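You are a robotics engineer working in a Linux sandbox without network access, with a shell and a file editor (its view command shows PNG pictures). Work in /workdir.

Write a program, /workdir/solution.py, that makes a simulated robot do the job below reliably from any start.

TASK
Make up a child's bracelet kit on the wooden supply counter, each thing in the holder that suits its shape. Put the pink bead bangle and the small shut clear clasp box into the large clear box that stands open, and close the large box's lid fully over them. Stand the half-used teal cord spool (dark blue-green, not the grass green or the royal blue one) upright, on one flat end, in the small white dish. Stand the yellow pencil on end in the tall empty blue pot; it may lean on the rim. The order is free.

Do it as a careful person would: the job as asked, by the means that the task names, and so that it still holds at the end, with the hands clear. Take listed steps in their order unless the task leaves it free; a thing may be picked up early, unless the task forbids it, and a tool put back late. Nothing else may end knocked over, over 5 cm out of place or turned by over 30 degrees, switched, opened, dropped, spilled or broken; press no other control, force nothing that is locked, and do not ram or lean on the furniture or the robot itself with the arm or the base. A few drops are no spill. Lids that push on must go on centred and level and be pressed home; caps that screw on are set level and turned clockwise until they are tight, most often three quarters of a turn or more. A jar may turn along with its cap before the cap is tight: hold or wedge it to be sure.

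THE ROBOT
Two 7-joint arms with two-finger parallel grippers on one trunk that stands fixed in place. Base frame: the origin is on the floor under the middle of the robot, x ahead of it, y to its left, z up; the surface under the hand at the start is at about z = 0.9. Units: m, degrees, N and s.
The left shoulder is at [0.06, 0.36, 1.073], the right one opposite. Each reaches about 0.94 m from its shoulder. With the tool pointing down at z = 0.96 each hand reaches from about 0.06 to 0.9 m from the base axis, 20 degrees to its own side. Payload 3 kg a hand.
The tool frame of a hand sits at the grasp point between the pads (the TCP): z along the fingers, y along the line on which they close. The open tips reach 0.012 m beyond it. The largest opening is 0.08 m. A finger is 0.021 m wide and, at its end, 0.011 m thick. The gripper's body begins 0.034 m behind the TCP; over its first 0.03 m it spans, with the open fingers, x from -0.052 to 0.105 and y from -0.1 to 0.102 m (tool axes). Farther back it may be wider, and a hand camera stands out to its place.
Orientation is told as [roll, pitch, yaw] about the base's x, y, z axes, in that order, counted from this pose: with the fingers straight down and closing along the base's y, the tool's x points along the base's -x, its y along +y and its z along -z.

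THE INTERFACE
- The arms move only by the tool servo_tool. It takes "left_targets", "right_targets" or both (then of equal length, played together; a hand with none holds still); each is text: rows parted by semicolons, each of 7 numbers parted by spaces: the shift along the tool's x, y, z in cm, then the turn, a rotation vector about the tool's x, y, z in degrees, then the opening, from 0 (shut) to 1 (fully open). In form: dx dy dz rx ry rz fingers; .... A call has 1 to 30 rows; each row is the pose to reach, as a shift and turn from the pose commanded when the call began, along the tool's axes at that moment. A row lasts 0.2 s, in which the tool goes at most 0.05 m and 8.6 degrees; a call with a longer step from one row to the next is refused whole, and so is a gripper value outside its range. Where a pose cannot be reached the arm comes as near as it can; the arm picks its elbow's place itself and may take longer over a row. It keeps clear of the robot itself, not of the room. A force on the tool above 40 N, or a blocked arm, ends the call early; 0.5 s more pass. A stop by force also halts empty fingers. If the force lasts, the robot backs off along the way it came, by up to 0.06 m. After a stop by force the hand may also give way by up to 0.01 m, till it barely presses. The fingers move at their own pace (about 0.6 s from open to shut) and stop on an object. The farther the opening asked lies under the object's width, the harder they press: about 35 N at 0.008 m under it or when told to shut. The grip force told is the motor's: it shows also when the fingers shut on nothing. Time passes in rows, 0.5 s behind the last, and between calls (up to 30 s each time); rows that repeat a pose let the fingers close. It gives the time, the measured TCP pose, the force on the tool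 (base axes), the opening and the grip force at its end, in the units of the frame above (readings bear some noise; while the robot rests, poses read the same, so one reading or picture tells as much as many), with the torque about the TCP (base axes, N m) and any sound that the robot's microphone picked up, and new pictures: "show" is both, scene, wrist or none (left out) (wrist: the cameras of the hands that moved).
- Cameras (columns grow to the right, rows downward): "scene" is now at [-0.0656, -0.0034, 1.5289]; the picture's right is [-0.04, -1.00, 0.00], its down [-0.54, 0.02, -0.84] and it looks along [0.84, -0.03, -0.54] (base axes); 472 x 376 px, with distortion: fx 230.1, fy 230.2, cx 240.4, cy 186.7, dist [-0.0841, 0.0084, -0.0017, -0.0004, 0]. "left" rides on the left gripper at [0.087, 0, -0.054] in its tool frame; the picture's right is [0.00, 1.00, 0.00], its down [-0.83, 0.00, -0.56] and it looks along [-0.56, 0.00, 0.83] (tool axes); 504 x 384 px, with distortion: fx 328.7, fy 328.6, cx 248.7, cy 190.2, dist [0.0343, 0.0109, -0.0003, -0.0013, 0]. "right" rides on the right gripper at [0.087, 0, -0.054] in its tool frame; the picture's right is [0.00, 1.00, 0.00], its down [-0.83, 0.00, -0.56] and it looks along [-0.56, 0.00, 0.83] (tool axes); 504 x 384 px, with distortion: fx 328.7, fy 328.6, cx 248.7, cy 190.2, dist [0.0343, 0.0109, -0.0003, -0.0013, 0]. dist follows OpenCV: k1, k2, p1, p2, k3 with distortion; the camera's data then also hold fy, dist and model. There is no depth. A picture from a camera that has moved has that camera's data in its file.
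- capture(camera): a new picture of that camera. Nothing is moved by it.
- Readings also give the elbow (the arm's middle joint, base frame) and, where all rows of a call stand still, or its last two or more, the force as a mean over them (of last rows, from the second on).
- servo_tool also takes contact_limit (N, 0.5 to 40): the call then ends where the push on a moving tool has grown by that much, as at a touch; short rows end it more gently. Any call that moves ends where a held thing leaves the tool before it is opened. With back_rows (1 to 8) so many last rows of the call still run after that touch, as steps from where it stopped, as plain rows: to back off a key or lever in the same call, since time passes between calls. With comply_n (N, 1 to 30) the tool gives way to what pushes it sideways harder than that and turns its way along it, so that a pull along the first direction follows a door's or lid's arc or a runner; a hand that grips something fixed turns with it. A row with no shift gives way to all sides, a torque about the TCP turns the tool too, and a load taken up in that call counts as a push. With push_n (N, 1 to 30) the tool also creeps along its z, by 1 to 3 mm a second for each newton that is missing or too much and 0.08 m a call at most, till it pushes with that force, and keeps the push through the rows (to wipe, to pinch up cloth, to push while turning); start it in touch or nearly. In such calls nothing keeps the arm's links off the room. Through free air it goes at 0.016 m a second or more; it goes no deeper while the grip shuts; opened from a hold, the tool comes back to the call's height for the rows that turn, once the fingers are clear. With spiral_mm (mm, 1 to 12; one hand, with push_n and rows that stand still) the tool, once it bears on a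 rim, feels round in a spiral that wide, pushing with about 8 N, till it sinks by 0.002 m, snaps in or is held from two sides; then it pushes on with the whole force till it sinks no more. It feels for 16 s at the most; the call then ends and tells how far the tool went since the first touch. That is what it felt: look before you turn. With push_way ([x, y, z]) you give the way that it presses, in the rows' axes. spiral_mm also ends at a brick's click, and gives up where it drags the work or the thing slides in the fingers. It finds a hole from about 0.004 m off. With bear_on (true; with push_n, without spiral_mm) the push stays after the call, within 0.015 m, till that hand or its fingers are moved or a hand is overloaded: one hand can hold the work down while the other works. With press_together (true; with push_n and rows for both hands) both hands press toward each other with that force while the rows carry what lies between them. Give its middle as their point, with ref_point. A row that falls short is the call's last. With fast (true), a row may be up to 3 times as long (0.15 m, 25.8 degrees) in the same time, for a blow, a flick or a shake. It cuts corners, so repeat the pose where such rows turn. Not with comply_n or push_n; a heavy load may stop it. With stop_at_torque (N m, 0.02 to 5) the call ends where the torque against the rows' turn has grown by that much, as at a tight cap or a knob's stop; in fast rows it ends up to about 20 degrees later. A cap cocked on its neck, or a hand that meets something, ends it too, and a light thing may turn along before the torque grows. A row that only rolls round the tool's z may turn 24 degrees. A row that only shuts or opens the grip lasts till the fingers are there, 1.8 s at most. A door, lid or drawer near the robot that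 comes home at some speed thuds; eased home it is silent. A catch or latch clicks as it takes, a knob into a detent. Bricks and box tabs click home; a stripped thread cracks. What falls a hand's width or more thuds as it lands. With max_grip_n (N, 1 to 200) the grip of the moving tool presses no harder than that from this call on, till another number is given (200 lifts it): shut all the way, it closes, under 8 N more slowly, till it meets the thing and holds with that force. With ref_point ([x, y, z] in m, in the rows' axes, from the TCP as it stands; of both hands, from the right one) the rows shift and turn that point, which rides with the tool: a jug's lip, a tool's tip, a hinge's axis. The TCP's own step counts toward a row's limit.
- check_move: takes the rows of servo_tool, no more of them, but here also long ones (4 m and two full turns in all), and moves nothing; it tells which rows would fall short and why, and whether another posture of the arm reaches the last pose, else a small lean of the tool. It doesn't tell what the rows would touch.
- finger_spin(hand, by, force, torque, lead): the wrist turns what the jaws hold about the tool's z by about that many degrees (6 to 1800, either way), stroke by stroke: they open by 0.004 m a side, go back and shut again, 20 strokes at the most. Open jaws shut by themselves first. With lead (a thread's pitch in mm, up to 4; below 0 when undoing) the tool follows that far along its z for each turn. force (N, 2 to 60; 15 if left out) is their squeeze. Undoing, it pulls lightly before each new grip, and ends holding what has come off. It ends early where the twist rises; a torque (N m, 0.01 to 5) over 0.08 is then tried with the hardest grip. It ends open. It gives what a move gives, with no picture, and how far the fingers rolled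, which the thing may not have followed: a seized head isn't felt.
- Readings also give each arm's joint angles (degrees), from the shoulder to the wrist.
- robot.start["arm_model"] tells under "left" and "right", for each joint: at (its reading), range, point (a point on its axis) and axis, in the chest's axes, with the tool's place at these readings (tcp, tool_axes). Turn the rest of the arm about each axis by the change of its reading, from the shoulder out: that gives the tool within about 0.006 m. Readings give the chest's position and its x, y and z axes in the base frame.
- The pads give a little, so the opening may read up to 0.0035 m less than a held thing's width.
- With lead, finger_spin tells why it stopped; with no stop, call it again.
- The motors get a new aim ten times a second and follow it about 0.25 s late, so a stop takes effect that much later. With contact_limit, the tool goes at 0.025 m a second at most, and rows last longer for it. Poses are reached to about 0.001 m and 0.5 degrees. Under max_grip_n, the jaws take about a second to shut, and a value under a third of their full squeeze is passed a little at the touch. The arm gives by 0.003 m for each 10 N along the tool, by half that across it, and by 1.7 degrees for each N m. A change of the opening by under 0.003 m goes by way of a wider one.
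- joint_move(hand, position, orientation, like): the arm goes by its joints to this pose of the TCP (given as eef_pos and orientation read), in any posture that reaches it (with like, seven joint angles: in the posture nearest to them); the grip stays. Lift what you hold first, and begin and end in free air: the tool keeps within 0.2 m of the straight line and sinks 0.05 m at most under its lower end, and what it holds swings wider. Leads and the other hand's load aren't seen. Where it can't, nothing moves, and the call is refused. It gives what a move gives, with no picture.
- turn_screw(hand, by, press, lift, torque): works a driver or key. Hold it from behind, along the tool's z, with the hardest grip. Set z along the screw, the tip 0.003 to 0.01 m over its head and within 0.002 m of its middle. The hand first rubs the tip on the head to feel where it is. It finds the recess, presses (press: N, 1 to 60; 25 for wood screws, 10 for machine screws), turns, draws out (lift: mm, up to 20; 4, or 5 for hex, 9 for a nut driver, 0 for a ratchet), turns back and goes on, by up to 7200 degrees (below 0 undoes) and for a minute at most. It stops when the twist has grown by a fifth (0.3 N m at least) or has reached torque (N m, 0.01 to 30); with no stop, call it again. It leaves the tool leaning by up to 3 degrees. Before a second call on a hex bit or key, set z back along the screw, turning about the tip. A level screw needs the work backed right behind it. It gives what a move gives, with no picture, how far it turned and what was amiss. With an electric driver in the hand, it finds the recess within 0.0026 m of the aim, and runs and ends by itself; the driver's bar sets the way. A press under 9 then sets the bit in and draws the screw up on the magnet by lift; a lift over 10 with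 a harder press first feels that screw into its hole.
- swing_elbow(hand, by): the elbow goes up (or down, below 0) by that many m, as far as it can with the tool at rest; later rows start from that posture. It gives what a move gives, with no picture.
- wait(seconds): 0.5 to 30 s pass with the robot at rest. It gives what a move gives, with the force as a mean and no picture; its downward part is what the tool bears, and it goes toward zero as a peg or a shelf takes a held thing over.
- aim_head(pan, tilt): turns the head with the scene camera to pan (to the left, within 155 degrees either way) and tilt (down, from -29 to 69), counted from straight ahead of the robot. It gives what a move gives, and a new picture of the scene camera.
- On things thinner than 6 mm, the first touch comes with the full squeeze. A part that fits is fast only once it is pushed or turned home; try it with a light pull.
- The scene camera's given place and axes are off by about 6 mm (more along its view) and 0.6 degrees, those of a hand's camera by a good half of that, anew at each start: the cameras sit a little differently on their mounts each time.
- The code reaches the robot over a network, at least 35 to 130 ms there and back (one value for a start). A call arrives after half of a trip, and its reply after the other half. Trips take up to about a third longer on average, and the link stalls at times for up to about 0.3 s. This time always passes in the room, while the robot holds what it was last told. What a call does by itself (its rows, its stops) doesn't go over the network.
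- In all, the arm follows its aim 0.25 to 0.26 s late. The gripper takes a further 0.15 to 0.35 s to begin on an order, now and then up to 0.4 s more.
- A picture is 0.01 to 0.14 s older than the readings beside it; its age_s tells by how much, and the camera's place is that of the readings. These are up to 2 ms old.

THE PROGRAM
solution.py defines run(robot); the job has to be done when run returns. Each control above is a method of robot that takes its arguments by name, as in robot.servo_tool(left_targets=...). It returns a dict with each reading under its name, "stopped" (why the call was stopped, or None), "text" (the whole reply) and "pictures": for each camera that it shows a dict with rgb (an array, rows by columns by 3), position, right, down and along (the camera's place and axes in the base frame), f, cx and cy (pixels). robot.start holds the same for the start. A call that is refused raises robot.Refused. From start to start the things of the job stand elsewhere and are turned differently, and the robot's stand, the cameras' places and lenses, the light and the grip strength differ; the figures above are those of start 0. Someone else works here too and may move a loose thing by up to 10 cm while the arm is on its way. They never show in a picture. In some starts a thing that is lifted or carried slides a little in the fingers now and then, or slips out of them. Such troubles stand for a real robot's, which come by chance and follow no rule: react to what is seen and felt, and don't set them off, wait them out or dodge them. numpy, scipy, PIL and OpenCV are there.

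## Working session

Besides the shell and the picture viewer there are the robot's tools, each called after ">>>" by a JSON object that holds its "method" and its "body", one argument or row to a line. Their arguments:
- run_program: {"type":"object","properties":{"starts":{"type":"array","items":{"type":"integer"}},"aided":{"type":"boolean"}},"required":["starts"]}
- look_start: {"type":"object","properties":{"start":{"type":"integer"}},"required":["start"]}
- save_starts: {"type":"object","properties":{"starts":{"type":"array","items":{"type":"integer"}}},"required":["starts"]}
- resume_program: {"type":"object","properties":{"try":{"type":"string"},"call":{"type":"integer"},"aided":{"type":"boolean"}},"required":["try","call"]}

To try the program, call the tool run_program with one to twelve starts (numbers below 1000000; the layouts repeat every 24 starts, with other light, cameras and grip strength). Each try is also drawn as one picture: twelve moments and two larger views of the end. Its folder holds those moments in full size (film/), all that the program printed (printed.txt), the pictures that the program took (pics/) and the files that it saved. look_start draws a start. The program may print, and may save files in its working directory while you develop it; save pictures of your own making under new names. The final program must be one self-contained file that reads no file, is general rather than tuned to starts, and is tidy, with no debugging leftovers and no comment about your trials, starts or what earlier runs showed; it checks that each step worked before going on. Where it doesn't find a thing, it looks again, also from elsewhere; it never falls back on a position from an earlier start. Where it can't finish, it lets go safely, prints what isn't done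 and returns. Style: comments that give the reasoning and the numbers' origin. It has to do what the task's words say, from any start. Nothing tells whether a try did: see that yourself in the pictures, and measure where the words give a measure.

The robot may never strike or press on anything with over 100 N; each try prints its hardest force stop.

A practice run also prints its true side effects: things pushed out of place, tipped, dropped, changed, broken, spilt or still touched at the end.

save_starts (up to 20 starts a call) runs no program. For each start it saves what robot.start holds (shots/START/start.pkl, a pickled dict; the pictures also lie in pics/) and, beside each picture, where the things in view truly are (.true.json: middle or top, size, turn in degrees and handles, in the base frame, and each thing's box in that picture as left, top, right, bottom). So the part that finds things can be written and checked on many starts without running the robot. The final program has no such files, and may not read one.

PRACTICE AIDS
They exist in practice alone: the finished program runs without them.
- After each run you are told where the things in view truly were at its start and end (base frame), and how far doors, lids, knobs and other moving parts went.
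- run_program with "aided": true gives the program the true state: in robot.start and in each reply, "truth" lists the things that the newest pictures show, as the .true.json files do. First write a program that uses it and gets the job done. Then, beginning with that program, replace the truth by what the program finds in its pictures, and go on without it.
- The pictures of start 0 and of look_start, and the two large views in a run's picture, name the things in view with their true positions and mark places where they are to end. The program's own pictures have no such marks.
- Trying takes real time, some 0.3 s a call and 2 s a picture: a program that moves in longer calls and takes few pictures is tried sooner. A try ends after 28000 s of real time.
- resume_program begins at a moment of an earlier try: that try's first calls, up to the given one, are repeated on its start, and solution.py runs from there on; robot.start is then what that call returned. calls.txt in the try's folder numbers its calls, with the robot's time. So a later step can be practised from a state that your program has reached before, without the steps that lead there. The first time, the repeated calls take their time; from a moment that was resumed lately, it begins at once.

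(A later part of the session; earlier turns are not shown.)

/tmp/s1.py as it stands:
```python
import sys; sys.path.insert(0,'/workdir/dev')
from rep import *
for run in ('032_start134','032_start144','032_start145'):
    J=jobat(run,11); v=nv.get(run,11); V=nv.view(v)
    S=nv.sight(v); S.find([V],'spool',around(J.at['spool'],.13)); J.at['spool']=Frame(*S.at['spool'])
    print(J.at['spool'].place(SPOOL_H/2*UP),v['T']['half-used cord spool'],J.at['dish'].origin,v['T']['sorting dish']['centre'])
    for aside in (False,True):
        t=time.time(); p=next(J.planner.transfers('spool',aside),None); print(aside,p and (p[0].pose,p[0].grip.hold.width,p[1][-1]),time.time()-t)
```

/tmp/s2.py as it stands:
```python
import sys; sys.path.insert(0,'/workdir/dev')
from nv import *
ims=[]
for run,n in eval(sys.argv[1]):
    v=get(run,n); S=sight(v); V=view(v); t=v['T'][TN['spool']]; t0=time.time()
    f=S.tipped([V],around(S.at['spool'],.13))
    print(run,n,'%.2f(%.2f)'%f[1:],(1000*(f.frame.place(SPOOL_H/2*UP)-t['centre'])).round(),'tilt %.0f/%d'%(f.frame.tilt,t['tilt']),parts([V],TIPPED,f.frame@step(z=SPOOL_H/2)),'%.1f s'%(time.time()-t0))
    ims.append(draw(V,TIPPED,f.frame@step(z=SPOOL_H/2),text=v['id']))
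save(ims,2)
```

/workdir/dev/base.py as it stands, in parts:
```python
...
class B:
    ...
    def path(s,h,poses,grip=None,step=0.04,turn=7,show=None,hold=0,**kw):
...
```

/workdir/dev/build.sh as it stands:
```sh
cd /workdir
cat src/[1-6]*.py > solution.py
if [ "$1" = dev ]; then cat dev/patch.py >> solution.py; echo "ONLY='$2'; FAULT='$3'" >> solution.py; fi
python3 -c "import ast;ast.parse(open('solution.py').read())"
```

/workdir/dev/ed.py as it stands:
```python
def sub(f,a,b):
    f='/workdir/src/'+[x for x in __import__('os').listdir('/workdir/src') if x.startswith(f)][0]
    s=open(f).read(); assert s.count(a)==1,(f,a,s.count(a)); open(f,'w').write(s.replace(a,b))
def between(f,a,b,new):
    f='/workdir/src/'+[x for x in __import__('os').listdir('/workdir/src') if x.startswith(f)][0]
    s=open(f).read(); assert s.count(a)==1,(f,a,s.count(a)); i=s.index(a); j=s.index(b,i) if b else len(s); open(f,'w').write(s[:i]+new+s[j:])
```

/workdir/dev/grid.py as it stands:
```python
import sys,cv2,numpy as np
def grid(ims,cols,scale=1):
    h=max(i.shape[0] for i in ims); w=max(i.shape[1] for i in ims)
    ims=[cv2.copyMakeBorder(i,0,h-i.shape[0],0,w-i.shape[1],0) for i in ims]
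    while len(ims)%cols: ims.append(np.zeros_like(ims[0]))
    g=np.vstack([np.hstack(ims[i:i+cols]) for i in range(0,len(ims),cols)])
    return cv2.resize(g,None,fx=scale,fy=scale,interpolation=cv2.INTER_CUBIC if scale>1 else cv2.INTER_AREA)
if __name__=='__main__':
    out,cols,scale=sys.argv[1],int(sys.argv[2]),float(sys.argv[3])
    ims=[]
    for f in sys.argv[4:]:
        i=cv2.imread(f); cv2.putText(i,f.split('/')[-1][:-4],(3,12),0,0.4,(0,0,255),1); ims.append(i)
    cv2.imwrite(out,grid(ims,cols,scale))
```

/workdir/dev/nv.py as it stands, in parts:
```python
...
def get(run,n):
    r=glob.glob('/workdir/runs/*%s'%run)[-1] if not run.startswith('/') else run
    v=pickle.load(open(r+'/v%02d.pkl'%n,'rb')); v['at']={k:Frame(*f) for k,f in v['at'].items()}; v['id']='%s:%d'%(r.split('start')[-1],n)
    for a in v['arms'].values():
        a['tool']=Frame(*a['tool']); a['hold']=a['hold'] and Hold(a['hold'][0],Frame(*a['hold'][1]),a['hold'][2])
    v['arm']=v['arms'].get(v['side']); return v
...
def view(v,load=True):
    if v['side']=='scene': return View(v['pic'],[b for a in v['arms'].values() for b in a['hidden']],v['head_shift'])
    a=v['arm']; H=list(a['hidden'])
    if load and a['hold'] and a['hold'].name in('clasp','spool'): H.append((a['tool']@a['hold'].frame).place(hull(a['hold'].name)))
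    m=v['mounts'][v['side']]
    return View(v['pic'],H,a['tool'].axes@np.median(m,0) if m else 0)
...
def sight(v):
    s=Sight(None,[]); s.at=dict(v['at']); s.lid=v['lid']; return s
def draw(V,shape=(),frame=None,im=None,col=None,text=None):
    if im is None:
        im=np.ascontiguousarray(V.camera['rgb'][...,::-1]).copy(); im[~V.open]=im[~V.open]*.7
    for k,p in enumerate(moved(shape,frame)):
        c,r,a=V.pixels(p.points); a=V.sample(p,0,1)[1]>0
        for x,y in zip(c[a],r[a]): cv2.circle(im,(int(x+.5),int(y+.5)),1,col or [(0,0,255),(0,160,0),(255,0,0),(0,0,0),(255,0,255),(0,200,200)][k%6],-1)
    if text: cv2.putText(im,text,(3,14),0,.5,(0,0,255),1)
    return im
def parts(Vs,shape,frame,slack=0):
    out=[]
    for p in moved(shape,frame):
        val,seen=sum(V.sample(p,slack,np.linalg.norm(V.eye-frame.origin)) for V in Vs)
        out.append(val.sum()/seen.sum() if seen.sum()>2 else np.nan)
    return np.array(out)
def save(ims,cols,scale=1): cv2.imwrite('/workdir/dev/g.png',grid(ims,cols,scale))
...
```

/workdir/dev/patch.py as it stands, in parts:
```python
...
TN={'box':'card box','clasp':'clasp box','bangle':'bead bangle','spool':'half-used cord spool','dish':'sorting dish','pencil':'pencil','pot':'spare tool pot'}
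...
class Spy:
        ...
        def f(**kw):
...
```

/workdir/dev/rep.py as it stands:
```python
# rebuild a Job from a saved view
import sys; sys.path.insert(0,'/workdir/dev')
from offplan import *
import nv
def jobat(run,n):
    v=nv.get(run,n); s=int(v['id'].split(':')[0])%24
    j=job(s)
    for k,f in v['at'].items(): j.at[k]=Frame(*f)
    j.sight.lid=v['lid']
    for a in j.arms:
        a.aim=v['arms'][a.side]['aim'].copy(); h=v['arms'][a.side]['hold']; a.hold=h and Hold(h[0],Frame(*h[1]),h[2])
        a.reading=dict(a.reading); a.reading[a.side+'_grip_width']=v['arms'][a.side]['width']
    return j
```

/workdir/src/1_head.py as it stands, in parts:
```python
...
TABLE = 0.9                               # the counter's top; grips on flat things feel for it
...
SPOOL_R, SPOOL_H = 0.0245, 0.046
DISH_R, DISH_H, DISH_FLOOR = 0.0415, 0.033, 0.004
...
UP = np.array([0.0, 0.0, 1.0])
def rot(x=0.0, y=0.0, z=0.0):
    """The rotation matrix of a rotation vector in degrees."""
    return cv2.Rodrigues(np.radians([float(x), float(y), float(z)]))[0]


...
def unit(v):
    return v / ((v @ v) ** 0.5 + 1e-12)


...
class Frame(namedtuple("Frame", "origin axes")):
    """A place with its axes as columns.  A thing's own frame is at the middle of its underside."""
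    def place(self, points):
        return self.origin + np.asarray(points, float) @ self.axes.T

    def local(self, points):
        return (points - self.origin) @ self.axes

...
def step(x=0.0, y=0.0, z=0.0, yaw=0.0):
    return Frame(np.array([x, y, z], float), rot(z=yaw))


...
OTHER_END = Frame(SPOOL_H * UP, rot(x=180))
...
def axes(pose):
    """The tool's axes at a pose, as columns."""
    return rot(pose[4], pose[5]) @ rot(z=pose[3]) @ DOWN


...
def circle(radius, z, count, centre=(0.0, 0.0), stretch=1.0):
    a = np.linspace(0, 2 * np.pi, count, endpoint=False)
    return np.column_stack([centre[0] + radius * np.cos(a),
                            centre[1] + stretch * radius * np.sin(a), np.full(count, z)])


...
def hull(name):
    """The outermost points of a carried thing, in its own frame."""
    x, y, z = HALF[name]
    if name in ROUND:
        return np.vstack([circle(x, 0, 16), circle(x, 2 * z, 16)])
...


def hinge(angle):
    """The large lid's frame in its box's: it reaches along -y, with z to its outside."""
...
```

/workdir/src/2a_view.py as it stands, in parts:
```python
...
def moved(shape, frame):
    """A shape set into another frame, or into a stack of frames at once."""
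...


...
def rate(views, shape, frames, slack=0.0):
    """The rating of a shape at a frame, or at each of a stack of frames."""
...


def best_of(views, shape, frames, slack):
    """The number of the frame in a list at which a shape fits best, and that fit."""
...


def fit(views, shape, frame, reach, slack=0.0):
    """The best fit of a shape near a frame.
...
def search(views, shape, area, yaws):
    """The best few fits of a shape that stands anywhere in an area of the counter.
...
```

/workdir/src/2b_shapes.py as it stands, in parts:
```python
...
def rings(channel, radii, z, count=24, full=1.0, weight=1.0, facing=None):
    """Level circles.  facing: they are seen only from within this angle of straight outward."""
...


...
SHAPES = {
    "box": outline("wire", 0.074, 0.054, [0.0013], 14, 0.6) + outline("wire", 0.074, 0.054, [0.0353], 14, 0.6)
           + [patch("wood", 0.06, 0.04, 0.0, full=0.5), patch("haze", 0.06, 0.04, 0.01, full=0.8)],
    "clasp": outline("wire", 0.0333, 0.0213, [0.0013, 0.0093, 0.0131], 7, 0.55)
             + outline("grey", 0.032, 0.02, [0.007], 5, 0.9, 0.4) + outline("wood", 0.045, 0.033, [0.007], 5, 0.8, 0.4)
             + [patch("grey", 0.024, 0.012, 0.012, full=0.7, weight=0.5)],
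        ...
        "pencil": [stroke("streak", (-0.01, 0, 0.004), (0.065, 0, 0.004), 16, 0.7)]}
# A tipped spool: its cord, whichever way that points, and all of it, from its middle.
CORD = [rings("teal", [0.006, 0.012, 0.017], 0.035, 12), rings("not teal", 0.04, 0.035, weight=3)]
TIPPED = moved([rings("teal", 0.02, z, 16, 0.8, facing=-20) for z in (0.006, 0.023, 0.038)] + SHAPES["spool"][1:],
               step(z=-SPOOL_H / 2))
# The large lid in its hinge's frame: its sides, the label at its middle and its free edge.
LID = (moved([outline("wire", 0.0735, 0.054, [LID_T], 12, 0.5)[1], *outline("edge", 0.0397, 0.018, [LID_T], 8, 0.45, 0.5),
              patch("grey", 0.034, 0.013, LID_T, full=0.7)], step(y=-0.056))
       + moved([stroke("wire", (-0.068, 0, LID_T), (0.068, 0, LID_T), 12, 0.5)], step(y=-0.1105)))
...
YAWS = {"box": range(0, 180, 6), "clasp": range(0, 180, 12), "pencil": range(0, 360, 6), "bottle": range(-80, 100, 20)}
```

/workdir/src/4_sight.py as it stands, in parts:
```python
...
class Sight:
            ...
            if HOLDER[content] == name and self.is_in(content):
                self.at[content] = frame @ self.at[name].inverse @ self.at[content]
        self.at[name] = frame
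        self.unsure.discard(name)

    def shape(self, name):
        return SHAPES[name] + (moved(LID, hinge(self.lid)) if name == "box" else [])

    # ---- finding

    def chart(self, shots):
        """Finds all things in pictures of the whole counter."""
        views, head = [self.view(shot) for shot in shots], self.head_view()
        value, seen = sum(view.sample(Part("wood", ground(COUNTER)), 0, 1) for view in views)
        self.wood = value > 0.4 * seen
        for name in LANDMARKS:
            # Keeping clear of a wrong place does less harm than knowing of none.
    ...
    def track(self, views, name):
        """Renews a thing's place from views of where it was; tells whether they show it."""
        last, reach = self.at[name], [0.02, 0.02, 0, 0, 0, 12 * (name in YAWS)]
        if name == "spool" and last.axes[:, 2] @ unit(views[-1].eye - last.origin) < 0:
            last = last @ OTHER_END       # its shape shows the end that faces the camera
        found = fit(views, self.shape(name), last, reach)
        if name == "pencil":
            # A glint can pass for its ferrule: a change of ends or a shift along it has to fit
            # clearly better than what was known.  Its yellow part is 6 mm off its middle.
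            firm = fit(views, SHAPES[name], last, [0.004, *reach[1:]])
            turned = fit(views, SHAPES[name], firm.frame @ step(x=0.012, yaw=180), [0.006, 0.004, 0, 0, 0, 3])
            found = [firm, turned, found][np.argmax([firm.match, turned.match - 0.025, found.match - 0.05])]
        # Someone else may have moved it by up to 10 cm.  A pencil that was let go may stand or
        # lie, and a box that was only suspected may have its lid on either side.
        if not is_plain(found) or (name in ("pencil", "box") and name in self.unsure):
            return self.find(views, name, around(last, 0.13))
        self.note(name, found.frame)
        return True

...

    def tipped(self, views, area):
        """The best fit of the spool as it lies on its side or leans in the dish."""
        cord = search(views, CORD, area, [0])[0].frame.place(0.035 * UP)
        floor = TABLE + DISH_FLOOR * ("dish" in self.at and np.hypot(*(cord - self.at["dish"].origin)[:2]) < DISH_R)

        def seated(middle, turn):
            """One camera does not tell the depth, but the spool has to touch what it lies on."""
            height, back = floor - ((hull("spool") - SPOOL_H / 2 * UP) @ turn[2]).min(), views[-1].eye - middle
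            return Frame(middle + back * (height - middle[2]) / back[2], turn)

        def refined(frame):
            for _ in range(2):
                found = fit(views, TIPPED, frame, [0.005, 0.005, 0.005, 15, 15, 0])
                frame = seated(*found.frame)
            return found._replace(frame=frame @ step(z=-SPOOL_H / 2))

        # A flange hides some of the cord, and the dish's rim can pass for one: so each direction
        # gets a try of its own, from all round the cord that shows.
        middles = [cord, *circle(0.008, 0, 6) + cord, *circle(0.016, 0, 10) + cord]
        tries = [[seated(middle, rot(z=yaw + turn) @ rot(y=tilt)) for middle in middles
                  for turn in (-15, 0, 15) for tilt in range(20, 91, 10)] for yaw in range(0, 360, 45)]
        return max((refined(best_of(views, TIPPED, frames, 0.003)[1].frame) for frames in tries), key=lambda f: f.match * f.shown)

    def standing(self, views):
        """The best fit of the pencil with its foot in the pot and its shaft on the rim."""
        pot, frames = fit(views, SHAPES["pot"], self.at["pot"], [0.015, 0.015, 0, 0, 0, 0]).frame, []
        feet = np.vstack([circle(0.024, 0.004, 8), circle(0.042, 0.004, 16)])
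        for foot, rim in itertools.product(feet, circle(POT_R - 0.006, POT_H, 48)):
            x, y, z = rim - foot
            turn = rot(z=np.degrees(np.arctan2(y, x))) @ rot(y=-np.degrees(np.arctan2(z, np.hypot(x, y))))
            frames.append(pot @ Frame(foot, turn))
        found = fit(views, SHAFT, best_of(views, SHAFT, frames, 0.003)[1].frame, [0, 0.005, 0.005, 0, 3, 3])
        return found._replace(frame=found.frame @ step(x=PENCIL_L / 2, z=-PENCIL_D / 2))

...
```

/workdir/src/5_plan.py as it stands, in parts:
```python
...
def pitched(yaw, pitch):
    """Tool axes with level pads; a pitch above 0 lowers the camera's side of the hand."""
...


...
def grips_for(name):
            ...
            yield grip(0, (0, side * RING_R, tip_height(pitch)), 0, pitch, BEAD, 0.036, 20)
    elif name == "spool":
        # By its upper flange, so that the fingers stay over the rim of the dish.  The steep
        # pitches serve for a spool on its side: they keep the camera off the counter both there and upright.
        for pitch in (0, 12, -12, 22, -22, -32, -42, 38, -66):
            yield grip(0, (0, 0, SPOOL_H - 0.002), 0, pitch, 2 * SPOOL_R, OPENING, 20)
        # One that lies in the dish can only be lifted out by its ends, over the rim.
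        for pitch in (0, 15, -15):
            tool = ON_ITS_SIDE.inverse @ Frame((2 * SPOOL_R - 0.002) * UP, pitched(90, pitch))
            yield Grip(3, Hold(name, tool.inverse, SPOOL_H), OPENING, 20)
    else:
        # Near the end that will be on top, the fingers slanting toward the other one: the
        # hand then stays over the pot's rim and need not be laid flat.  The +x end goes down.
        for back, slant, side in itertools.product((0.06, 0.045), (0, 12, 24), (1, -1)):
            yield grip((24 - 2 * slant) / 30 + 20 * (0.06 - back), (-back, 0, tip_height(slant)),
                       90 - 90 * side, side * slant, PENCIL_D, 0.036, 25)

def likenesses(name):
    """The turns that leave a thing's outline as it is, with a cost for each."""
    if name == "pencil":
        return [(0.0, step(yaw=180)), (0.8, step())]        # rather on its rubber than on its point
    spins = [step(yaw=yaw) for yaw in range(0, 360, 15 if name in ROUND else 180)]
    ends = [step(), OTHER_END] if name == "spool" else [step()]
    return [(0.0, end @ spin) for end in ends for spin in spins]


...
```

>>> {"method": "run_program", "body": {
  "starts": [134,144,147],
  "aided": true
}}

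```text
start 134: the program ran to its end; ended at 96 s after 41 calls; force stops 0; side effects: spool half tipped; picture: runs/033_start134/film.png
truly, at the start (base frame, m): bead bangle middle [0.693, -0.423, 0.904], turned 10.0 degrees; card box middle [0.627, -0.069, 0.918], turned -178.0 degrees; clasp box middle [0.602, -0.33, 0.904], turned -97.0 degrees; card box lid middle [0.63, -0.137, 0.991], turned to 100.1 degrees (shut 0.0, open 170.0); half-used cord spool middle [0.714, 0.15, 0.923], turned -32.0 degrees; sorting dish middle [0.807, 0.028, 0.916], turned -1.0 degrees; pencil middle [0.524, 0.171, 0.904], turned -78.0 degrees; spare tool pot middle [0.733, 0.335, 0.955], turned 18.0 degrees; spray bottle trigger middle [0.864, -0.304, 1.125], turned to -0.0 degrees (shut 0.0, open 20.0); clasp box lid middle [0.602, -0.33, 0.912], turned to -0.0 degrees (shut 0.0, open 170.0); lobster clasp middle [0.588, -0.352, 0.903], turned -89.0 degrees; lobster clasp middle [0.599, -0.353, 0.903], turned 75.0 degrees; lobster clasp middle [0.61, -0.355, 0.903], turned -112.0 degrees; spray bottle middle [0.87, -0.34, 1.035], turned -80.0 degrees; microfibre cloth middle [0.607, -0.582, 0.903]
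truly, at the end (base frame, m): bead bangle middle [0.693, -0.423, 0.904], turned 10.0 degrees; card box middle [0.627, -0.069, 0.918], turned -178.0 degrees; clasp box middle [0.602, -0.33, 0.904], turned -97.0 degrees; card box lid middle [0.63, -0.137, 0.991], turned to 100.1 degrees (shut 0.0, open 170.0); half-used cord spool middle [0.81, 0.027, 0.928], turned -48.0 degrees; sorting dish middle [0.808, 0.028, 0.916], turned 0.0 degrees; pencil middle [0.524, 0.171, 0.904], turned -78.0 degrees; spare tool pot middle [0.733, 0.335, 0.955], turned 18.0 degrees; lobster clasp middle [0.588, -0.352, 0.903], turned -89.0 degrees; clasp box lid middle [0.602, -0.33, 0.912], turned to -0.0 degrees (shut 0.0, open 170.0); lobster clasp middle [0.599, -0.353, 0.903], turned 75.0 degrees
truly, parts that move: card box lid turns from 0 (shut) to 170 (open) degrees: 100.1 at the start, 100.1 to 100.1 on the way, 100.1 at the end; spray bottle trigger turns from 0 (shut) to 20 (open) degrees: -0 at the start, -0 to -0 on the way, -0 at the end; clasp box lid turns from 0 (shut) to 170 (open) degrees: -0 at the start, -0 to -0 on the way, -0 at the end; top supply unit drawer slides from 0 (shut) to 475 (open) mm: 0 at the start, 0 to 0 on the way, 0 at the end; second supply unit drawer slides from 0 (shut) to 475 (open) mm: 0 at the start, 0 to 0 on the way, 0 at the end
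The spool slipped out of the fingers.
Not done: the spool does not stand in the dish.

start 144: the program ran to its end; ended at 106 s after 45 calls; force stops 0; side effects: spool half tipped; picture: runs/033_start144/film.png
truly, at the start (base frame, m): bead bangle middle [0.449, -0.299, 0.904], turned 1.0 degrees; card box middle [0.612, -0.178, 0.918], turned -170.0 degrees; clasp box middle [0.49, -0.419, 0.904], turned -37.0 degrees; card box lid middle [0.623, -0.245, 0.991], turned to 100.1 degrees (shut 0.0, open 170.0); half-used cord spool middle [0.613, 0.183, 0.923], turned 7.0 degrees; sorting dish middle [0.768, -0.035, 0.916], turned -143.0 degrees; pencil middle [0.507, 0.142, 0.904], turned 77.0 degrees; spare tool pot middle [0.61, 0.291, 0.955], turned -81.0 degrees; spray bottle trigger middle [0.814, -0.304, 1.125], turned to -0.0 degrees (shut 0.0, open 20.0); bead jar lid middle [0.8, 0.21, 0.994], turned -90.0 degrees; spray bottle middle [0.82, -0.34, 1.035], turned -80.0 degrees; clasp box lid middle [0.49, -0.419, 0.912], turned to -0.0 degrees (shut 0.0, open 170.0); bead jar middle [0.8, 0.21, 0.949], turned -90.0 degrees
truly, at the end (base frame, m): bead bangle middle [0.449, -0.299, 0.904], turned 1.0 degrees; card box middle [0.612, -0.178, 0.918], turned -170.0 degrees; clasp box middle [0.49, -0.419, 0.904], turned -37.0 degrees; card box lid middle [0.623, -0.245, 0.991], turned to 100.1 degrees (shut 0.0, open 170.0); half-used cord spool middle [0.77, -0.039, 0.929], turned 36.0 degrees; sorting dish middle [0.769, -0.038, 0.916], turned -143.0 degrees; pencil middle [0.507, 0.142, 0.904], turned 77.0 degrees; spare tool pot middle [0.61, 0.291, 0.955], turned -81.0 degrees; clasp box lid middle [0.49, -0.419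, 0.912], turned to -0.0 degrees (shut 0.0, open 170.0); lobster clasp middle [0.509, -0.433, 0.903], turned 135.0 degrees; lobster clasp middle [0.516, -0.424, 0.903], turned -50.0 degrees; microfibre cloth middle [0.557, -0.582, 0.903]
truly, parts that move: card box lid turns from 0 (shut) to 170 (open) degrees: 100.1 at the start, 100.1 to 100.1 on the way, 100.1 at the end; spray bottle trigger turns from 0 (shut) to 20 (open) degrees: -0 at the start, -0 to -0 on the way, -0 at the end; clasp box lid turns from 0 (shut) to 170 (open) degrees: -0 at the start, -0 to -0 on the way, -0 at the end; top supply unit drawer slides from 0 (shut) to 475 (open) mm: 0 at the start, 0 to 0 on the way, 0 at the end; second supply unit drawer slides from 0 (shut) to 475 (open) mm: 0 at the start, 0 to 0 on the way, 0 at the end
The spool slipped out of the fingers.
Not done: the spool does not stand in the dish.

start 147: the program ran to its end; ended at 98 s after 41 calls; force stops 0; side effects: spool half tipped; picture: runs/033_start147/film.png
truly, at the start (base frame, m): bead bangle middle [0.542, -0.359, 0.904], turned -104.0 degrees; card box middle [0.763, -0.093, 0.918], turned -49.0 degrees; clasp box middle [0.654, -0.352, 0.904], turned 125.0 degrees; card box lid middle [0.815, -0.048, 0.991], turned to 100.1 degrees (shut 0.0, open 170.0); half-used cord spool middle [0.506, -0.014, 0.923], turned -84.0 degrees; sorting dish middle [0.783, 0.087, 0.916], turned -131.0 degrees; pencil middle [0.521, 0.131, 0.904], turned -133.0 degrees; spare tool pot middle [0.547, 0.325, 0.955], turned -96.0 degrees; spray bottle trigger middle [0.864, -0.304, 1.125], turned to -0.0 degrees (shut 0.0, open 20.0); lobster clasp middle [0.631, -0.339, 0.903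], turned 111.0 degrees; clasp box lid middle [0.654, -0.352, 0.912], turned to -0.0 degrees (shut 0.0, open 170.0); lobster clasp middle [0.64, -0.333, 0.903], turned -62.0 degrees
truly, at the end (base frame, m): bead bangle middle [0.542, -0.359, 0.904], turned -104.0 degrees; card box middle [0.763, -0.093, 0.918], turned -49.0 degrees; clasp box middle [0.654, -0.352, 0.904], turned 125.0 degrees; card box lid middle [0.813, -0.05, 0.991], turned to 97.1 degrees (shut 0.0, open 170.0); half-used cord spool middle [0.785, 0.086, 0.929], turned -95.0 degrees; sorting dish middle [0.784, 0.087, 0.916], turned -131.0 degrees; pencil middle [0.521, 0.131, 0.904], turned -133.0 degrees; spare tool pot middle [0.547, 0.325, 0.955], turned -96.0 degrees
truly, parts that move: card box lid turns from 0 (shut) to 170 (open) degrees: 100.1 at the start, 97.1 to 100.1 on the way, 97.1 at the end; spray bottle trigger turns from 0 (shut) to 20 (open) degrees: -0 at the start, -0 to -0 on the way, -0 at the end; clasp box lid turns from 0 (shut) to 170 (open) degrees: -0 at the start, -0 to -0 on the way, -0 at the end; top supply unit drawer slides from 0 (shut) to 475 (open) mm: 0 at the start, 0 to 0 on the way, 0 at the end; second supply unit drawer slides from 0 (shut) to 475 (open) mm: 0 at the start, 0 to 0 on the way, 0 at the end
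The spool slipped out of the fingers.
Not done: the spool does not stand in the dish.
```

```bash
cd /workdir; for s in 134 144 147; do echo == $s; sed -n '/FAULT/,$p' runs/033_start$s/log.txt | grep -v "track -> v[0-9]* spool \(True \|False \) [eL!]\|dish True\|seek\|find -> v.. [bcpd]" | cut -c1-150 | head -45; done
```

```text
== 134
 31  72   FAULT spool dish
 35  82   still_holds -> SLIP at [  0.785   0.019   1.011 -23.99   -4.761 -10.934] 
 40  84     find -> v11 spool True 0.52(0.92) 0.76(0.92) 1.05(0.93) !! err -10 -2 °0 tilt 70/90 
 40  84   choose -> spool NOPLAN 
 40  84  bring -> !! spool NOT DONE cpu 9
 40  84   choose -> spool NOPLAN 
 40  84  bring -> !! spool NOT DONE 
 41  96  END cpu 37
== 144
 31  76   FAULT spool dish
 35  86   still_holds -> SLIP at [ 0.756 -0.029  1.011 83.884 21.862 -2.435] 
 40  89     find -> v11 spool True 0.73(0.92) 0.73(0.92) 1.02(0.95) err 2 1 °0 tilt 89/90 
 41  89   choose -> spool right ASIDE [  0.767  -0.042   0.95   40.207  10.303 -11.294] 
 43  97   track -> v12 spool True 0.89(0.94) err 3 2 °0 tilt 89/90 
 44  99   choose -> spool NOPLAN 
 44  99  bring -> !! spool NOT DONE cpu 11
 44  99   choose -> spool NOPLAN 
 44  99  bring -> !! spool NOT DONE 
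 45 106  END cpu 39
== 147
 31  74   FAULT spool dish
 35  84   still_holds -> SLIP at [ 0.764  0.089  1.013 48.088 -0.063  0.065] 
 40  87     find -> v11 spool True 0.45(0.92) 0.54(0.92) 1.06(0.93) err -6 -0 °0 tilt 80/90 
 40  87   choose -> spool NOPLAN 
 40  87  bring -> !! spool NOT DONE cpu 8
 40  87   choose -> spool NOPLAN 
 40  87  bring -> !! spool NOT DONE 
 41  98  END cpu 36
```

```bash
cd /workdir; python3 - <<'E'
import sys; sys.path.insert(0,'dev')
from ed import *
between('4','    def tipped(self','    def standing','''    def tipped(self, views, area):
        """The best fit of the spool as it lies on its side, or leans on the dish's rim by about 50 degrees."""
        cord = search(views, CORD, area, [0])[0].frame.place(0.035 * UP)
        in_dish = "dish" in self.at and np.hypot(*(cord - self.at["dish"].origin)[:2]) < DISH_R

        def seated(middle, turn):
            """One camera does not tell the depth, but the spool has to touch what it lies on."""
            height = TABLE + DISH_FLOOR * in_dish - ((hull("spool") - SPOOL_H / 2 * UP) @ turn[2]).min()
            back = views[-1].eye - middle
            return Frame(middle + back * (height - middle[2]) / back[2], turn)

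        # A flange hides some of the cord, and the dish's rim can pass for one: so each direction
        # gets a try of its own, from all round the cord that shows.
        middles, fits = [cord, *circle(0.008, 0, 6) + cord, *circle(0.016, 0, 10) + cord], []
        for yaw, tilt in itertools.product(range(0, 360, 45), (90, 50)[:1 + in_dish]):
            frames = [seated(middle, rot(z=yaw + turn) @ rot(y=tilt)) for middle in middles for turn in (-15, 0, 15)]
            frame = best_of(views, TIPPED, frames, 0.003)[1].frame
            for _ in range(2):
                found = fit(views, TIPPED, frame, [0.005, 0.005, 0.005, 15, 6 * (tilt < 90), 0])
                frame = seated(*found.frame)
            fits.append(found._replace(frame=frame @ step(z=-SPOOL_H / 2)))
        return max(fits, key=lambda found: found.match * found.shown)

''')
sub('5','''Frame((2 * SPOOL_R - 0.002) * UP, pitched(90, pitch))''','''Frame((2 * SPOOL_R + 0.001) * UP, pitched(90, pitch))''')
sub('4','''        if name == "spool" and last.axes[:, 2] @ unit(views[-1].eye - last.origin) < 0:
            last = last @ OTHER_END       # its shape shows the end that faces the camera
''','''        if name == "spool" and last.tilt > 10:
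            # Its shape shows the end that faces the camera.
            last = last @ OTHER_END if last.local(views[-1].eye)[2] < 0 else last
            reach = [0.003, 0.012, 0.012, 12, 0, 0]
''')
E
OMP_NUM_THREADS=1 python3 /tmp/s2.py "[('032_start134',11),('032_start144',11),('032_start145',11),('033_start134',11),('033_start144',11),('033_start144',12),('033_start147',11),('028_start134',11),('030_start142',11),('030_start142',12),('030_start142',14),('029_start135',11)]" | cut -c1-70;  sed -i "s/'032_start134','032_start144','032_start145'/'032_start134','033_start134','033_start144','033_start147','028_start134'/; s/^    print(J.at.*//" /tmp/s1.py; OMP_NUM_THREADS=1 python3 /tmp/s1.py
```

```text
032_start134 11 1.00(0.93) [-6.  9. -1.] tilt 90/90 [1.    1.    0.945
032_start144 11 1.03(0.94) [-0. -0.  0.] tilt 90/90 [0.789 0.775 0.767
032_start145 11 1.03(0.94) [ 1. -1. -1.] tilt 90/90 [0.961 0.974 1.   
033_start134 11 1.02(0.93) [-7. 10.  0.] tilt 90/90 [1.    1.    0.81 
033_start144 11 1.03(0.95) [ 0. -0. -1.] tilt 90/90 [0.704 0.803 0.768
033_start144 12 1.03(0.94) [ 1. -0. -1.] tilt 90/90 [0.728 0.904 0.845
033_start147 11 1.01(0.94) [ 2.  0. -1.] tilt 90/90 [0.984 0.954 0.99 
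028_start134 11 1.04(0.94) [-3.  2.  1.] tilt 50/52 [0.903 1.    0.856
030_start142 11 1.07(0.94) [ 1. -0. -1.] tilt 90/90 [0.851 0.863 0.746
030_start142 12 0.77(0.85) [-6. -6. -1.] tilt 90/90 [  nan   nan 1.   
030_start142 14 1.06(0.93) [-2. -1. -1.] tilt 90/90 [1.    1.    1.   
029_start135 11 1.01(0.94) [-3.  2. -1.] tilt 90/90 [0.754 0.857 0.866
False None 0.7244758605957031
True (array([  0.799,   0.035,   0.953,  49.788,  22.91 , -19.368]), 0.046, array([  0.66,   0.16,   0.95,  -0.  ,  -0.  , -15.  ])) 2.2996678352355957
False None 0.7303977012634277
True (array([  0.799,   0.032,   0.953,  50.808,  23.251, -18.958]), 0.046, array([  0.66,   0.16,   0.95,  -0.  ,  -0.  , -15.  ])) 2.4207231998443604
False None 0.5459914207458496
True (array([  0.765,  -0.044,   0.953,  41.416,   9.923, -11.249]), 0.046, array([ 0.62,  0.04,  0.95, -0.  ,  0.  ,  0.  ])) 1.5678236484527588
False None 0.3754148483276367
True (array([  0.788,   0.093,   0.953,  84.473, -29.861,   2.89 ]), 0.046, array([ 0.62,  0.04,  0.95,  0.  ,  0.  , 15.  ])) 1.03076171875
False None 0.42524003982543945
True None 0.933584451675415
```

```bash
cd /workdir; sh dev/build.sh dev spool spool:dish
```

```text
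(no output)
```

>>> {"method": "run_program", "body": {
  "starts": [134,144,147],
  "aided": true
}}

```text
start 134: the program ran to its end; ended at 143 s after 60 calls; force stops 0; side effects: spool half tipped; picture: runs/034_start134/film.png
truly, at the start (base frame, m): bead bangle middle [0.693, -0.423, 0.904], turned 10.0 degrees; card box middle [0.627, -0.069, 0.918], turned -178.0 degrees; clasp box middle [0.602, -0.33, 0.904], turned -97.0 degrees; card box lid middle [0.63, -0.137, 0.991], turned to 100.1 degrees (shut 0.0, open 170.0); half-used cord spool middle [0.714, 0.15, 0.923], turned -32.0 degrees; sorting dish middle [0.807, 0.028, 0.916], turned -1.0 degrees; pencil middle [0.524, 0.171, 0.904], turned -78.0 degrees; spare tool pot middle [0.733, 0.335, 0.955], turned 18.0 degrees; spray bottle trigger middle [0.864, -0.304, 1.125], turned to -0.0 degrees (shut 0.0, open 20.0); clasp box lid middle [0.602, -0.33, 0.912], turned to -0.0 degrees (shut 0.0, open 170.0); lobster clasp middle [0.588, -0.352, 0.903], turned -89.0 degrees; lobster clasp middle [0.599, -0.353, 0.903], turned 75.0 degrees; lobster clasp middle [0.61, -0.355, 0.903], turned -112.0 degrees; spray bottle middle [0.87, -0.34, 1.035], turned -80.0 degrees; microfibre cloth middle [0.607, -0.582, 0.903]
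truly, at the end (base frame, m): bead bangle middle [0.693, -0.423, 0.904], turned 10.0 degrees; card box middle [0.627, -0.069, 0.918], turned -178.0 degrees; clasp box middle [0.602, -0.33, 0.904], turned -97.0 degrees; card box lid middle [0.63, -0.137, 0.991], turned to 100.1 degrees (shut 0.0, open 170.0); half-used cord spool middle [0.811, 0.029, 0.929], turned -46.0 degrees; sorting dish middle [0.808, 0.029, 0.916], turned 0.0 degrees; pencil middle [0.524, 0.171, 0.904], turned -78.0 degrees; spare tool pot middle [0.733, 0.335, 0.955], turned 18.0 degrees; clasp box lid middle [0.602, -0.33, 0.912], turned to -0.0 degrees (shut 0.0, open 170.0)
truly, parts that move: card box lid turns from 0 (shut) to 170 (open) degrees: 100.1 at the start, 100.1 to 100.1 on the way, 100.1 at the end; spray bottle trigger turns from 0 (shut) to 20 (open) degrees: -0 at the start, -0 to -0 on the way, -0 at the end; clasp box lid turns from 0 (shut) to 170 (open) degrees: -0 at the start, -0 to -0 on the way, -0 at the end; top supply unit drawer slides from 0 (shut) to 475 (open) mm: 0 at the start, 0 to 0 on the way, 0 at the end; second supply unit drawer slides from 0 (shut) to 475 (open) mm: 0 at the start, 0 to 0 on the way, 0 at the end
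The spool slipped out of the fingers.
Not done: the spool does not stand in the dish.

start 144: the program ran to its end; ended at 105 s after 47 calls; force stops 0; side effects: spool half tipped; picture: runs/034_start144/film.png
truly, at the start (base frame, m): bead bangle middle [0.449, -0.299, 0.904], turned 1.0 degrees; card box middle [0.612, -0.178, 0.918], turned -170.0 degrees; clasp box middle [0.49, -0.419, 0.904], turned -37.0 degrees; card box lid middle [0.623, -0.245, 0.991], turned to 100.1 degrees (shut 0.0, open 170.0); half-used cord spool middle [0.613, 0.183, 0.923], turned 7.0 degrees; sorting dish middle [0.768, -0.035, 0.916], turned -143.0 degrees; pencil middle [0.507, 0.142, 0.904], turned 77.0 degrees; spare tool pot middle [0.61, 0.291, 0.955], turned -81.0 degrees; spray bottle trigger middle [0.814, -0.304, 1.125], turned to -0.0 degrees (shut 0.0, open 20.0); bead jar lid middle [0.8, 0.21, 0.994], turned -90.0 degrees; spray bottle middle [0.82, -0.34, 1.035], turned -80.0 degrees; clasp box lid middle [0.49, -0.419, 0.912], turned to -0.0 degrees (shut 0.0, open 170.0); bead jar middle [0.8, 0.21, 0.949], turned -90.0 degrees
truly, at the end (base frame, m): bead bangle middle [0.449, -0.299, 0.904], turned 1.0 degrees; card box middle [0.612, -0.178, 0.918], turned -170.0 degrees; clasp box middle [0.49, -0.419, 0.904], turned -37.0 degrees; card box lid middle [0.623, -0.245, 0.991], turned to 100.1 degrees (shut 0.0, open 170.0); half-used cord spool middle [0.772, -0.037, 0.928], turned 36.0 degrees; sorting dish middle [0.769, -0.037, 0.916], turned -142.0 degrees; pencil middle [0.507, 0.142, 0.904], turned 77.0 degrees; spare tool pot middle [0.61, 0.291, 0.955], turned -81.0 degrees; clasp box lid middle [0.49, -0.419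, 0.912], turned to -0.0 degrees (shut 0.0, open 170.0); lobster clasp middle [0.509, -0.433, 0.903], turned 135.0 degrees; lobster clasp middle [0.516, -0.424, 0.903], turned -50.0 degrees; microfibre cloth middle [0.557, -0.582, 0.903]
truly, parts that move: card box lid turns from 0 (shut) to 170 (open) degrees: 100.1 at the start, 100.1 to 100.1 on the way, 100.1 at the end; spray bottle trigger turns from 0 (shut) to 20 (open) degrees: -0 at the start, -0 to -0 on the way, -0 at the end; clasp box lid turns from 0 (shut) to 170 (open) degrees: -0 at the start, -0 to -0 on the way, -0 at the end; top supply unit drawer slides from 0 (shut) to 475 (open) mm: 0 at the start, 0 to 0 on the way, 0 at the end; second supply unit drawer slides from 0 (shut) to 475 (open) mm: 0 at the start, 0 to 0 on the way, 0 at the end
The spool slipped out of the fingers.
Not done: the spool does not stand in the dish.

start 147: the program ran to its end; ended at 103 s after 47 calls; force stops 0; side effects: spool half tipped; picture: runs/034_start147/film.png
truly, at the start (base frame, m): bead bangle middle [0.542, -0.359, 0.904], turned -104.0 degrees; card box middle [0.763, -0.093, 0.918], turned -49.0 degrees; clasp box middle [0.654, -0.352, 0.904], turned 125.0 degrees; card box lid middle [0.815, -0.048, 0.991], turned to 100.1 degrees (shut 0.0, open 170.0); half-used cord spool middle [0.506, -0.014, 0.923], turned -84.0 degrees; sorting dish middle [0.783, 0.087, 0.916], turned -131.0 degrees; pencil middle [0.521, 0.131, 0.904], turned -133.0 degrees; spare tool pot middle [0.547, 0.325, 0.955], turned -96.0 degrees; spray bottle trigger middle [0.864, -0.304, 1.125], turned to -0.0 degrees (shut 0.0, open 20.0); lobster clasp middle [0.631, -0.339, 0.903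], turned 111.0 degrees; clasp box lid middle [0.654, -0.352, 0.912], turned to -0.0 degrees (shut 0.0, open 170.0); lobster clasp middle [0.64, -0.333, 0.903], turned -62.0 degrees
truly, at the end (base frame, m): bead bangle middle [0.542, -0.359, 0.904], turned -104.0 degrees; card box middle [0.763, -0.093, 0.918], turned -49.0 degrees; clasp box middle [0.654, -0.352, 0.904], turned 125.0 degrees; card box lid middle [0.813, -0.05, 0.991], turned to 97.8 degrees (shut 0.0, open 170.0); half-used cord spool middle [0.784, 0.083, 0.929], turned -99.0 degrees; sorting dish middle [0.784, 0.087, 0.916], turned -131.0 degrees; pencil middle [0.521, 0.131, 0.904], turned -133.0 degrees; spare tool pot middle [0.547, 0.325, 0.955], turned -96.0 degrees
truly, parts that move: card box lid turns from 0 (shut) to 170 (open) degrees: 100.1 at the start, 97.8 to 100.1 on the way, 97.8 at the end; spray bottle trigger turns from 0 (shut) to 20 (open) degrees: -0 at the start, -0 to -0 on the way, -0 at the end; clasp box lid turns from 0 (shut) to 170 (open) degrees: -0 at the start, -0 to -0 on the way, -0 at the end; top supply unit drawer slides from 0 (shut) to 475 (open) mm: 0 at the start, 0 to 0 on the way, 0 at the end; second supply unit drawer slides from 0 (shut) to 475 (open) mm: 0 at the start, 0 to 0 on the way, 0 at the end
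The spool slipped out of the fingers.
Not done: the spool does not stand in the dish.
```

```bash
cd /workdir; for s in 134 144 147; do echo == $s; sed -n '/FAULT/,$p' runs/034_start$s/log.txt | grep -v "track -> v[0-9]* spool \(True \|False \) [eL!]\|dish True\|seek\|find -> v.. [bcpd]" | cut -c1-140 | head -42; done
```

```text
== 134
 31  70   FAULT spool dish
 35  79   still_holds -> SLIP at [  0.786   0.019   1.011 -23.817  -4.972 -11.028] 
 40  82     find -> v11 spool True 0.53(0.92) 0.78(0.92) 1.03(0.93) !! err -7 10 °0 tilt 90/90 
 42  93   choose -> spool right ASIDE [  0.8     0.034   0.953  50.327  23.091 -19.152] 
 45 101    find -> v12 spool False 0.54(0.95) 0.46(0.94) 0.38(0.94) 0.30(0.94) 0.26(0.94) 0.89(0.89) LOST 
 47 108    find -> v13 spool False 0.55(0.95) 0.46(0.94) 0.25(0.94) 0.89(0.89) LOST 
 52 115     find -> v14 spool True 0.68(0.94) 0.51(0.94) 0.38(0.93) 1.03(0.93) err 1 1 °0 tilt 90/90 
 54 127   choose -> spool left ASIDE [  0.807   0.035   0.953 -46.056 -10.8   -10.409] 
 56 132   track -> v15 spool True 0.97(0.94) err 2 -6 °0 tilt 90/90 
 58 134   track -> v16 spool True 0.90(0.94) err 0 -8 °0 tilt 90/90 
 59 136   choose -> spool NOPLAN 
 59 136  bring -> !! spool NOT DONE cpu 30
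 59 136   choose -> spool NOPLAN 
 59 136  bring -> !! spool NOT DONE 
 60 143  END cpu 56
== 144
 31  71   FAULT spool dish
 35  80   still_holds -> SLIP at [ 0.755 -0.031  1.011 84.353 21.691 -2.237] 
 40  84     find -> v11 spool True 0.68(0.92) 0.69(0.92) 1.03(0.95) err -0 -0 °0 tilt 90/90 
 41  84   choose -> spool right ASIDE [  0.767  -0.042   0.953  40.076   9.657 -11.478] 
 43  94   track -> v12 spool True 1.00(0.94) err 3 1 °0 tilt 90/90 
 45  96   track -> v13 spool True 0.92(0.94) err 6 2 °0 tilt 90/90 
 46  97   choose -> spool NOPLAN 
 46  97  bring -> !! spool NOT DONE cpu 12
 46  97   choose -> spool NOPLAN 
 46  97  bring -> !! spool NOT DONE 
 47 104  END cpu 36
== 147
 31  71   FAULT spool dish
 35  81   still_holds -> SLIP at [ 0.763  0.09   1.012 48.278 -0.001 -0.137] 
 40  84     find -> v11 spool True 0.49(0.92) 0.58(0.92) 1.00(0.94) err 2 1 °0 tilt 90/90 
 41  84   choose -> spool left ASIDE [  0.787   0.09    0.953  81.482 -29.669   4.444] 
 43  93   track -> v12 spool True 0.98(0.94) err -1 -0 °0 tilt 90/90 
 45  94   track -> v13 spool True 0.94(0.95) err -1 1 °0 tilt 90/90 
 46  96   choose -> spool NOPLAN 
 46  96  bring -> !! spool NOT DONE cpu 11
 46  96   choose -> spool NOPLAN 
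 46  96  bring -> !! spool NOT DONE 
 47 103  END cpu 35
```

```bash
cd /workdir; python3 - <<'E'
import sys; sys.path.insert(0,'dev')
from ed import *
between('2b','# A tipped spool: its cord','# The large lid in','''# A tipped spool: its cord, whichever way that points, and all of it, with cord up to both flanges.
CORD = [rings("teal", [0.006, 0.012, 0.017], 0.035, 12), rings("not teal", 0.04, 0.035, weight=3)]
TIPPED = [rings("teal", 0.02, z, 16, 0.8, facing=-20) for z in (0.006, 0.023, 0.038)] + SHAPES["spool"][1:]
''')
sub('4','''            return Frame(middle + back * (height - middle[2]) / back[2], turn)
''','''            return Frame(middle + back * (height - middle[2]) / back[2], turn) @ step(z=-SPOOL_H / 2)
''')
between('4','''                found = fit(views, TIPPED, frame, [0.005''','''        return max(fits''','''                found = fit(views, TIPPED, frame, [0.005, 0.008, 0.005, 15, 6 * (tilt < 90), 0])
                frame = seated(found.frame.place(SPOOL_H / 2 * UP), found.frame.axes)
            fits.append(found._replace(frame=frame))
''')
between('4','''        last, reach = self.at[name], [0.02''','''        if name == "pencil":
            # A glint''','''        last, shape, reach = self.at[name], SHAPES[name], [0.02, 0.02, 0, 0, 0, 12 * (name in YAWS)]
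        if name == "box":
            shape = shape + moved(LID, hinge(self.lid))
        elif name == "spool" and last.tilt > 10:
            # The shape shows the end that faces the camera.  On its side, the spool's x is upright.
            last = last @ OTHER_END if last.local(views[-1].eye)[2] < SPOOL_H / 2 else last
            shape, reach = TIPPED, [0, 0.012, 0.012, 12, 0, 0]
        found = fit(views, shape, last, reach)
''')
between('4','''    def shape(self, name):''','''    # ---- finding''','')
E
grep -n "\.shape(" src/*.py dev/patch.py; sed -i "s/TIPPED,f.frame@step(z=SPOOL_H\/2)/TIPPED,f.frame/g" /tmp/s2.py; OMP_NUM_THREADS=1 python3 /tmp/s2.py "[('032_start134',11),('032_start144',11),('033_start147',11),('028_start134',11),('030_start142',11),('029_start135',11)]" | cut -c1-70
cat > /tmp/s4.py <<'E'
import sys; sys.path.insert(0,'/workdir/dev')
from nv import *
for run,ns in (('034_start134',(15,16)),('034_start144',(12,13)),('034_start147',(12,13)),('030_start142',(12,13))):
    S=sight(get(run,ns[0]))
    for n in ns:
        v=get(run,n); V=view(v); r=S.track([V],'spool'); f=S.at['spool']; a,b=rate([V],TIPPED,f)
        print(run,r,(1000*(f.place(SPOOL_H/2*UP)-v['T'][TN['spool']]['centre'])).round(),round(f.tilt),'%.2f'%(a/b))
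E
OMP_NUM_THREADS=1 python3 /tmp/s4.py
```

```text
032_start134 11 1.00(0.93) [-7.  8. -1.] tilt 90/90 [1.    1.    0.945
032_start144 11 1.03(0.94) [-0. -0.  0.] tilt 90/90 [0.789 0.775 0.76 
033_start147 11 1.02(0.94) [ 2.  0. -1.] tilt 90/90 [1.    0.954 1.   
028_start134 11 1.04(0.94) [-1.  1.  0.] tilt 51/52 [0.956 1.    0.894
030_start142 11 1.06(0.94) [ 1. -1. -1.] tilt 90/90 [0.851 0.863 0.746
029_start135 11 1.01(0.94) [-3.  1. -1.] tilt 90/90 [0.812 0.857 0.861
034_start134 True [ 1. -4. -1.] 90 0.96
034_start134 True [ 1. -0. -1.] 90 0.85
034_start144 True [-1.  1.  0.] 90 0.97
034_start144 True [1. 3. 0.] 90 0.92
034_start147 True [-0.  0. -1.] 90 0.99
034_start147 True [ 1. -0. -1.] 90 0.95
030_start142 False [ 2. -1. -0.] 90 0.41
030_start142 False [ 2. -1. -0.] 90 0.43
```

```bash
cd /workdir; cat > /tmp/s5.py <<'E'
import sys; sys.path.insert(0,'/workdir/dev')
from nv import *
ims=[]
for n in (12,13):
    v=get('030_start142',n); V=view(v); last=v['at']['spool']; print(last.local(V.eye))
    last=last@OTHER_END if last.local(V.eye)[2]<SPOOL_H/2 else last
    for sh in (TIPPED,SHAPES['spool']):
        f=fit([V],sh,last,[0,.012,.012,12,0,0]); print(f[1:],parts([V],sh,f.frame))
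        ims.append(draw(V,sh,f.frame)[100:330,130:370])
save(ims,4,1.2)
E
OMP_NUM_THREADS=1 python3 /tmp/s5.py
```

```text
[-0.091  0.    -0.136]
(np.float32(0.762989), np.float32(0.8353439)) [  nan 1.    0.57  0.6   0.417 0.261   nan]
(np.float32(0.9627129), np.float32(0.8893419)) [1.    0.591 0.685 0.447   nan]
[-0.09  -0.001 -0.137]
(np.float32(0.78264767), np.float32(0.797408)) [  nan 1.    0.603 0.627 0.357 0.264   nan]
(np.float32(0.9699705), np.float32(0.8893419)) [1.    0.62  0.66  0.455   nan]
```

View /workdir/dev/g.png

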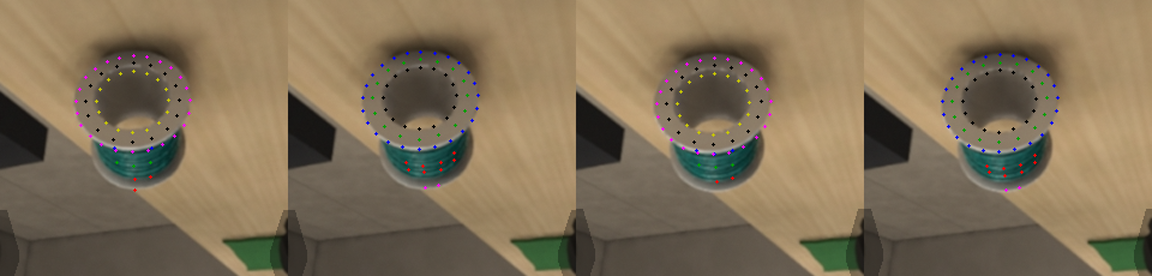

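```bash
cd /workdir; python3 - <<'E'
import sys; sys.path.insert(0,'dev')
from ed import *
sub('2b','''TIPPED = [rings("teal", 0.02, z, 16, 0.8, facing=-20) for z in (0.006, 0.023, 0.038)] + SHAPES["spool"][1:]''',
'''TIPPED = ([rings("teal", 0.02, z, 16, 0.8, facing=facing) for z, facing in ((0.006, -14), (0.023, -14), (0.038, -38))]
          + SHAPES["spool"][1:])''')
E
OMP_NUM_THREADS=1 python3 /tmp/s2.py "[('032_start134',11),('032_start144',11),('033_start147',11),('028_start134',11),('030_start142',11),('029_start135',11)]" | cut -c1-70; OMP_NUM_THREADS=1 python3 /tmp/s4.py; sh dev/build.sh dev spool spool:dish
```

```text
032_start134 11 0.99(0.94) [-6.  8. -1.] tilt 90/90 [1.    1.    0.985
032_start144 11 1.03(0.95) [-0.  0.  0.] tilt 90/90 [0.65  0.741 0.823
033_start147 11 1.02(0.93) [ 2.  0. -1.] tilt 90/90 [1.    1.    1.   
028_start134 11 1.05(0.94) [-1.  1.  0.] tilt 51/52 [0.956 1.    0.894
030_start142 11 1.07(0.94) [ 1. -0. -1.] tilt 90/90 [0.851 0.852 0.746
029_start135 11 1.01(0.94) [-3.  1. -1.] tilt 90/90 [0.812 0.857 0.861
034_start134 True [ 1. -4. -1.] 90 0.95
034_start134 True [ 1.  1. -1.] 90 0.87
034_start144 True [-1.  1.  0.] 90 0.96
034_start144 True [1. 4. 0.] 90 0.92
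034_start147 True [-0.  0. -1.] 90 0.99
034_start147 True [ 1. -0. -1.] 90 0.94
030_start142 True [-2. -1. -0.] 90 0.97
030_start142 True [-2. -2. -0.] 90 0.97
```

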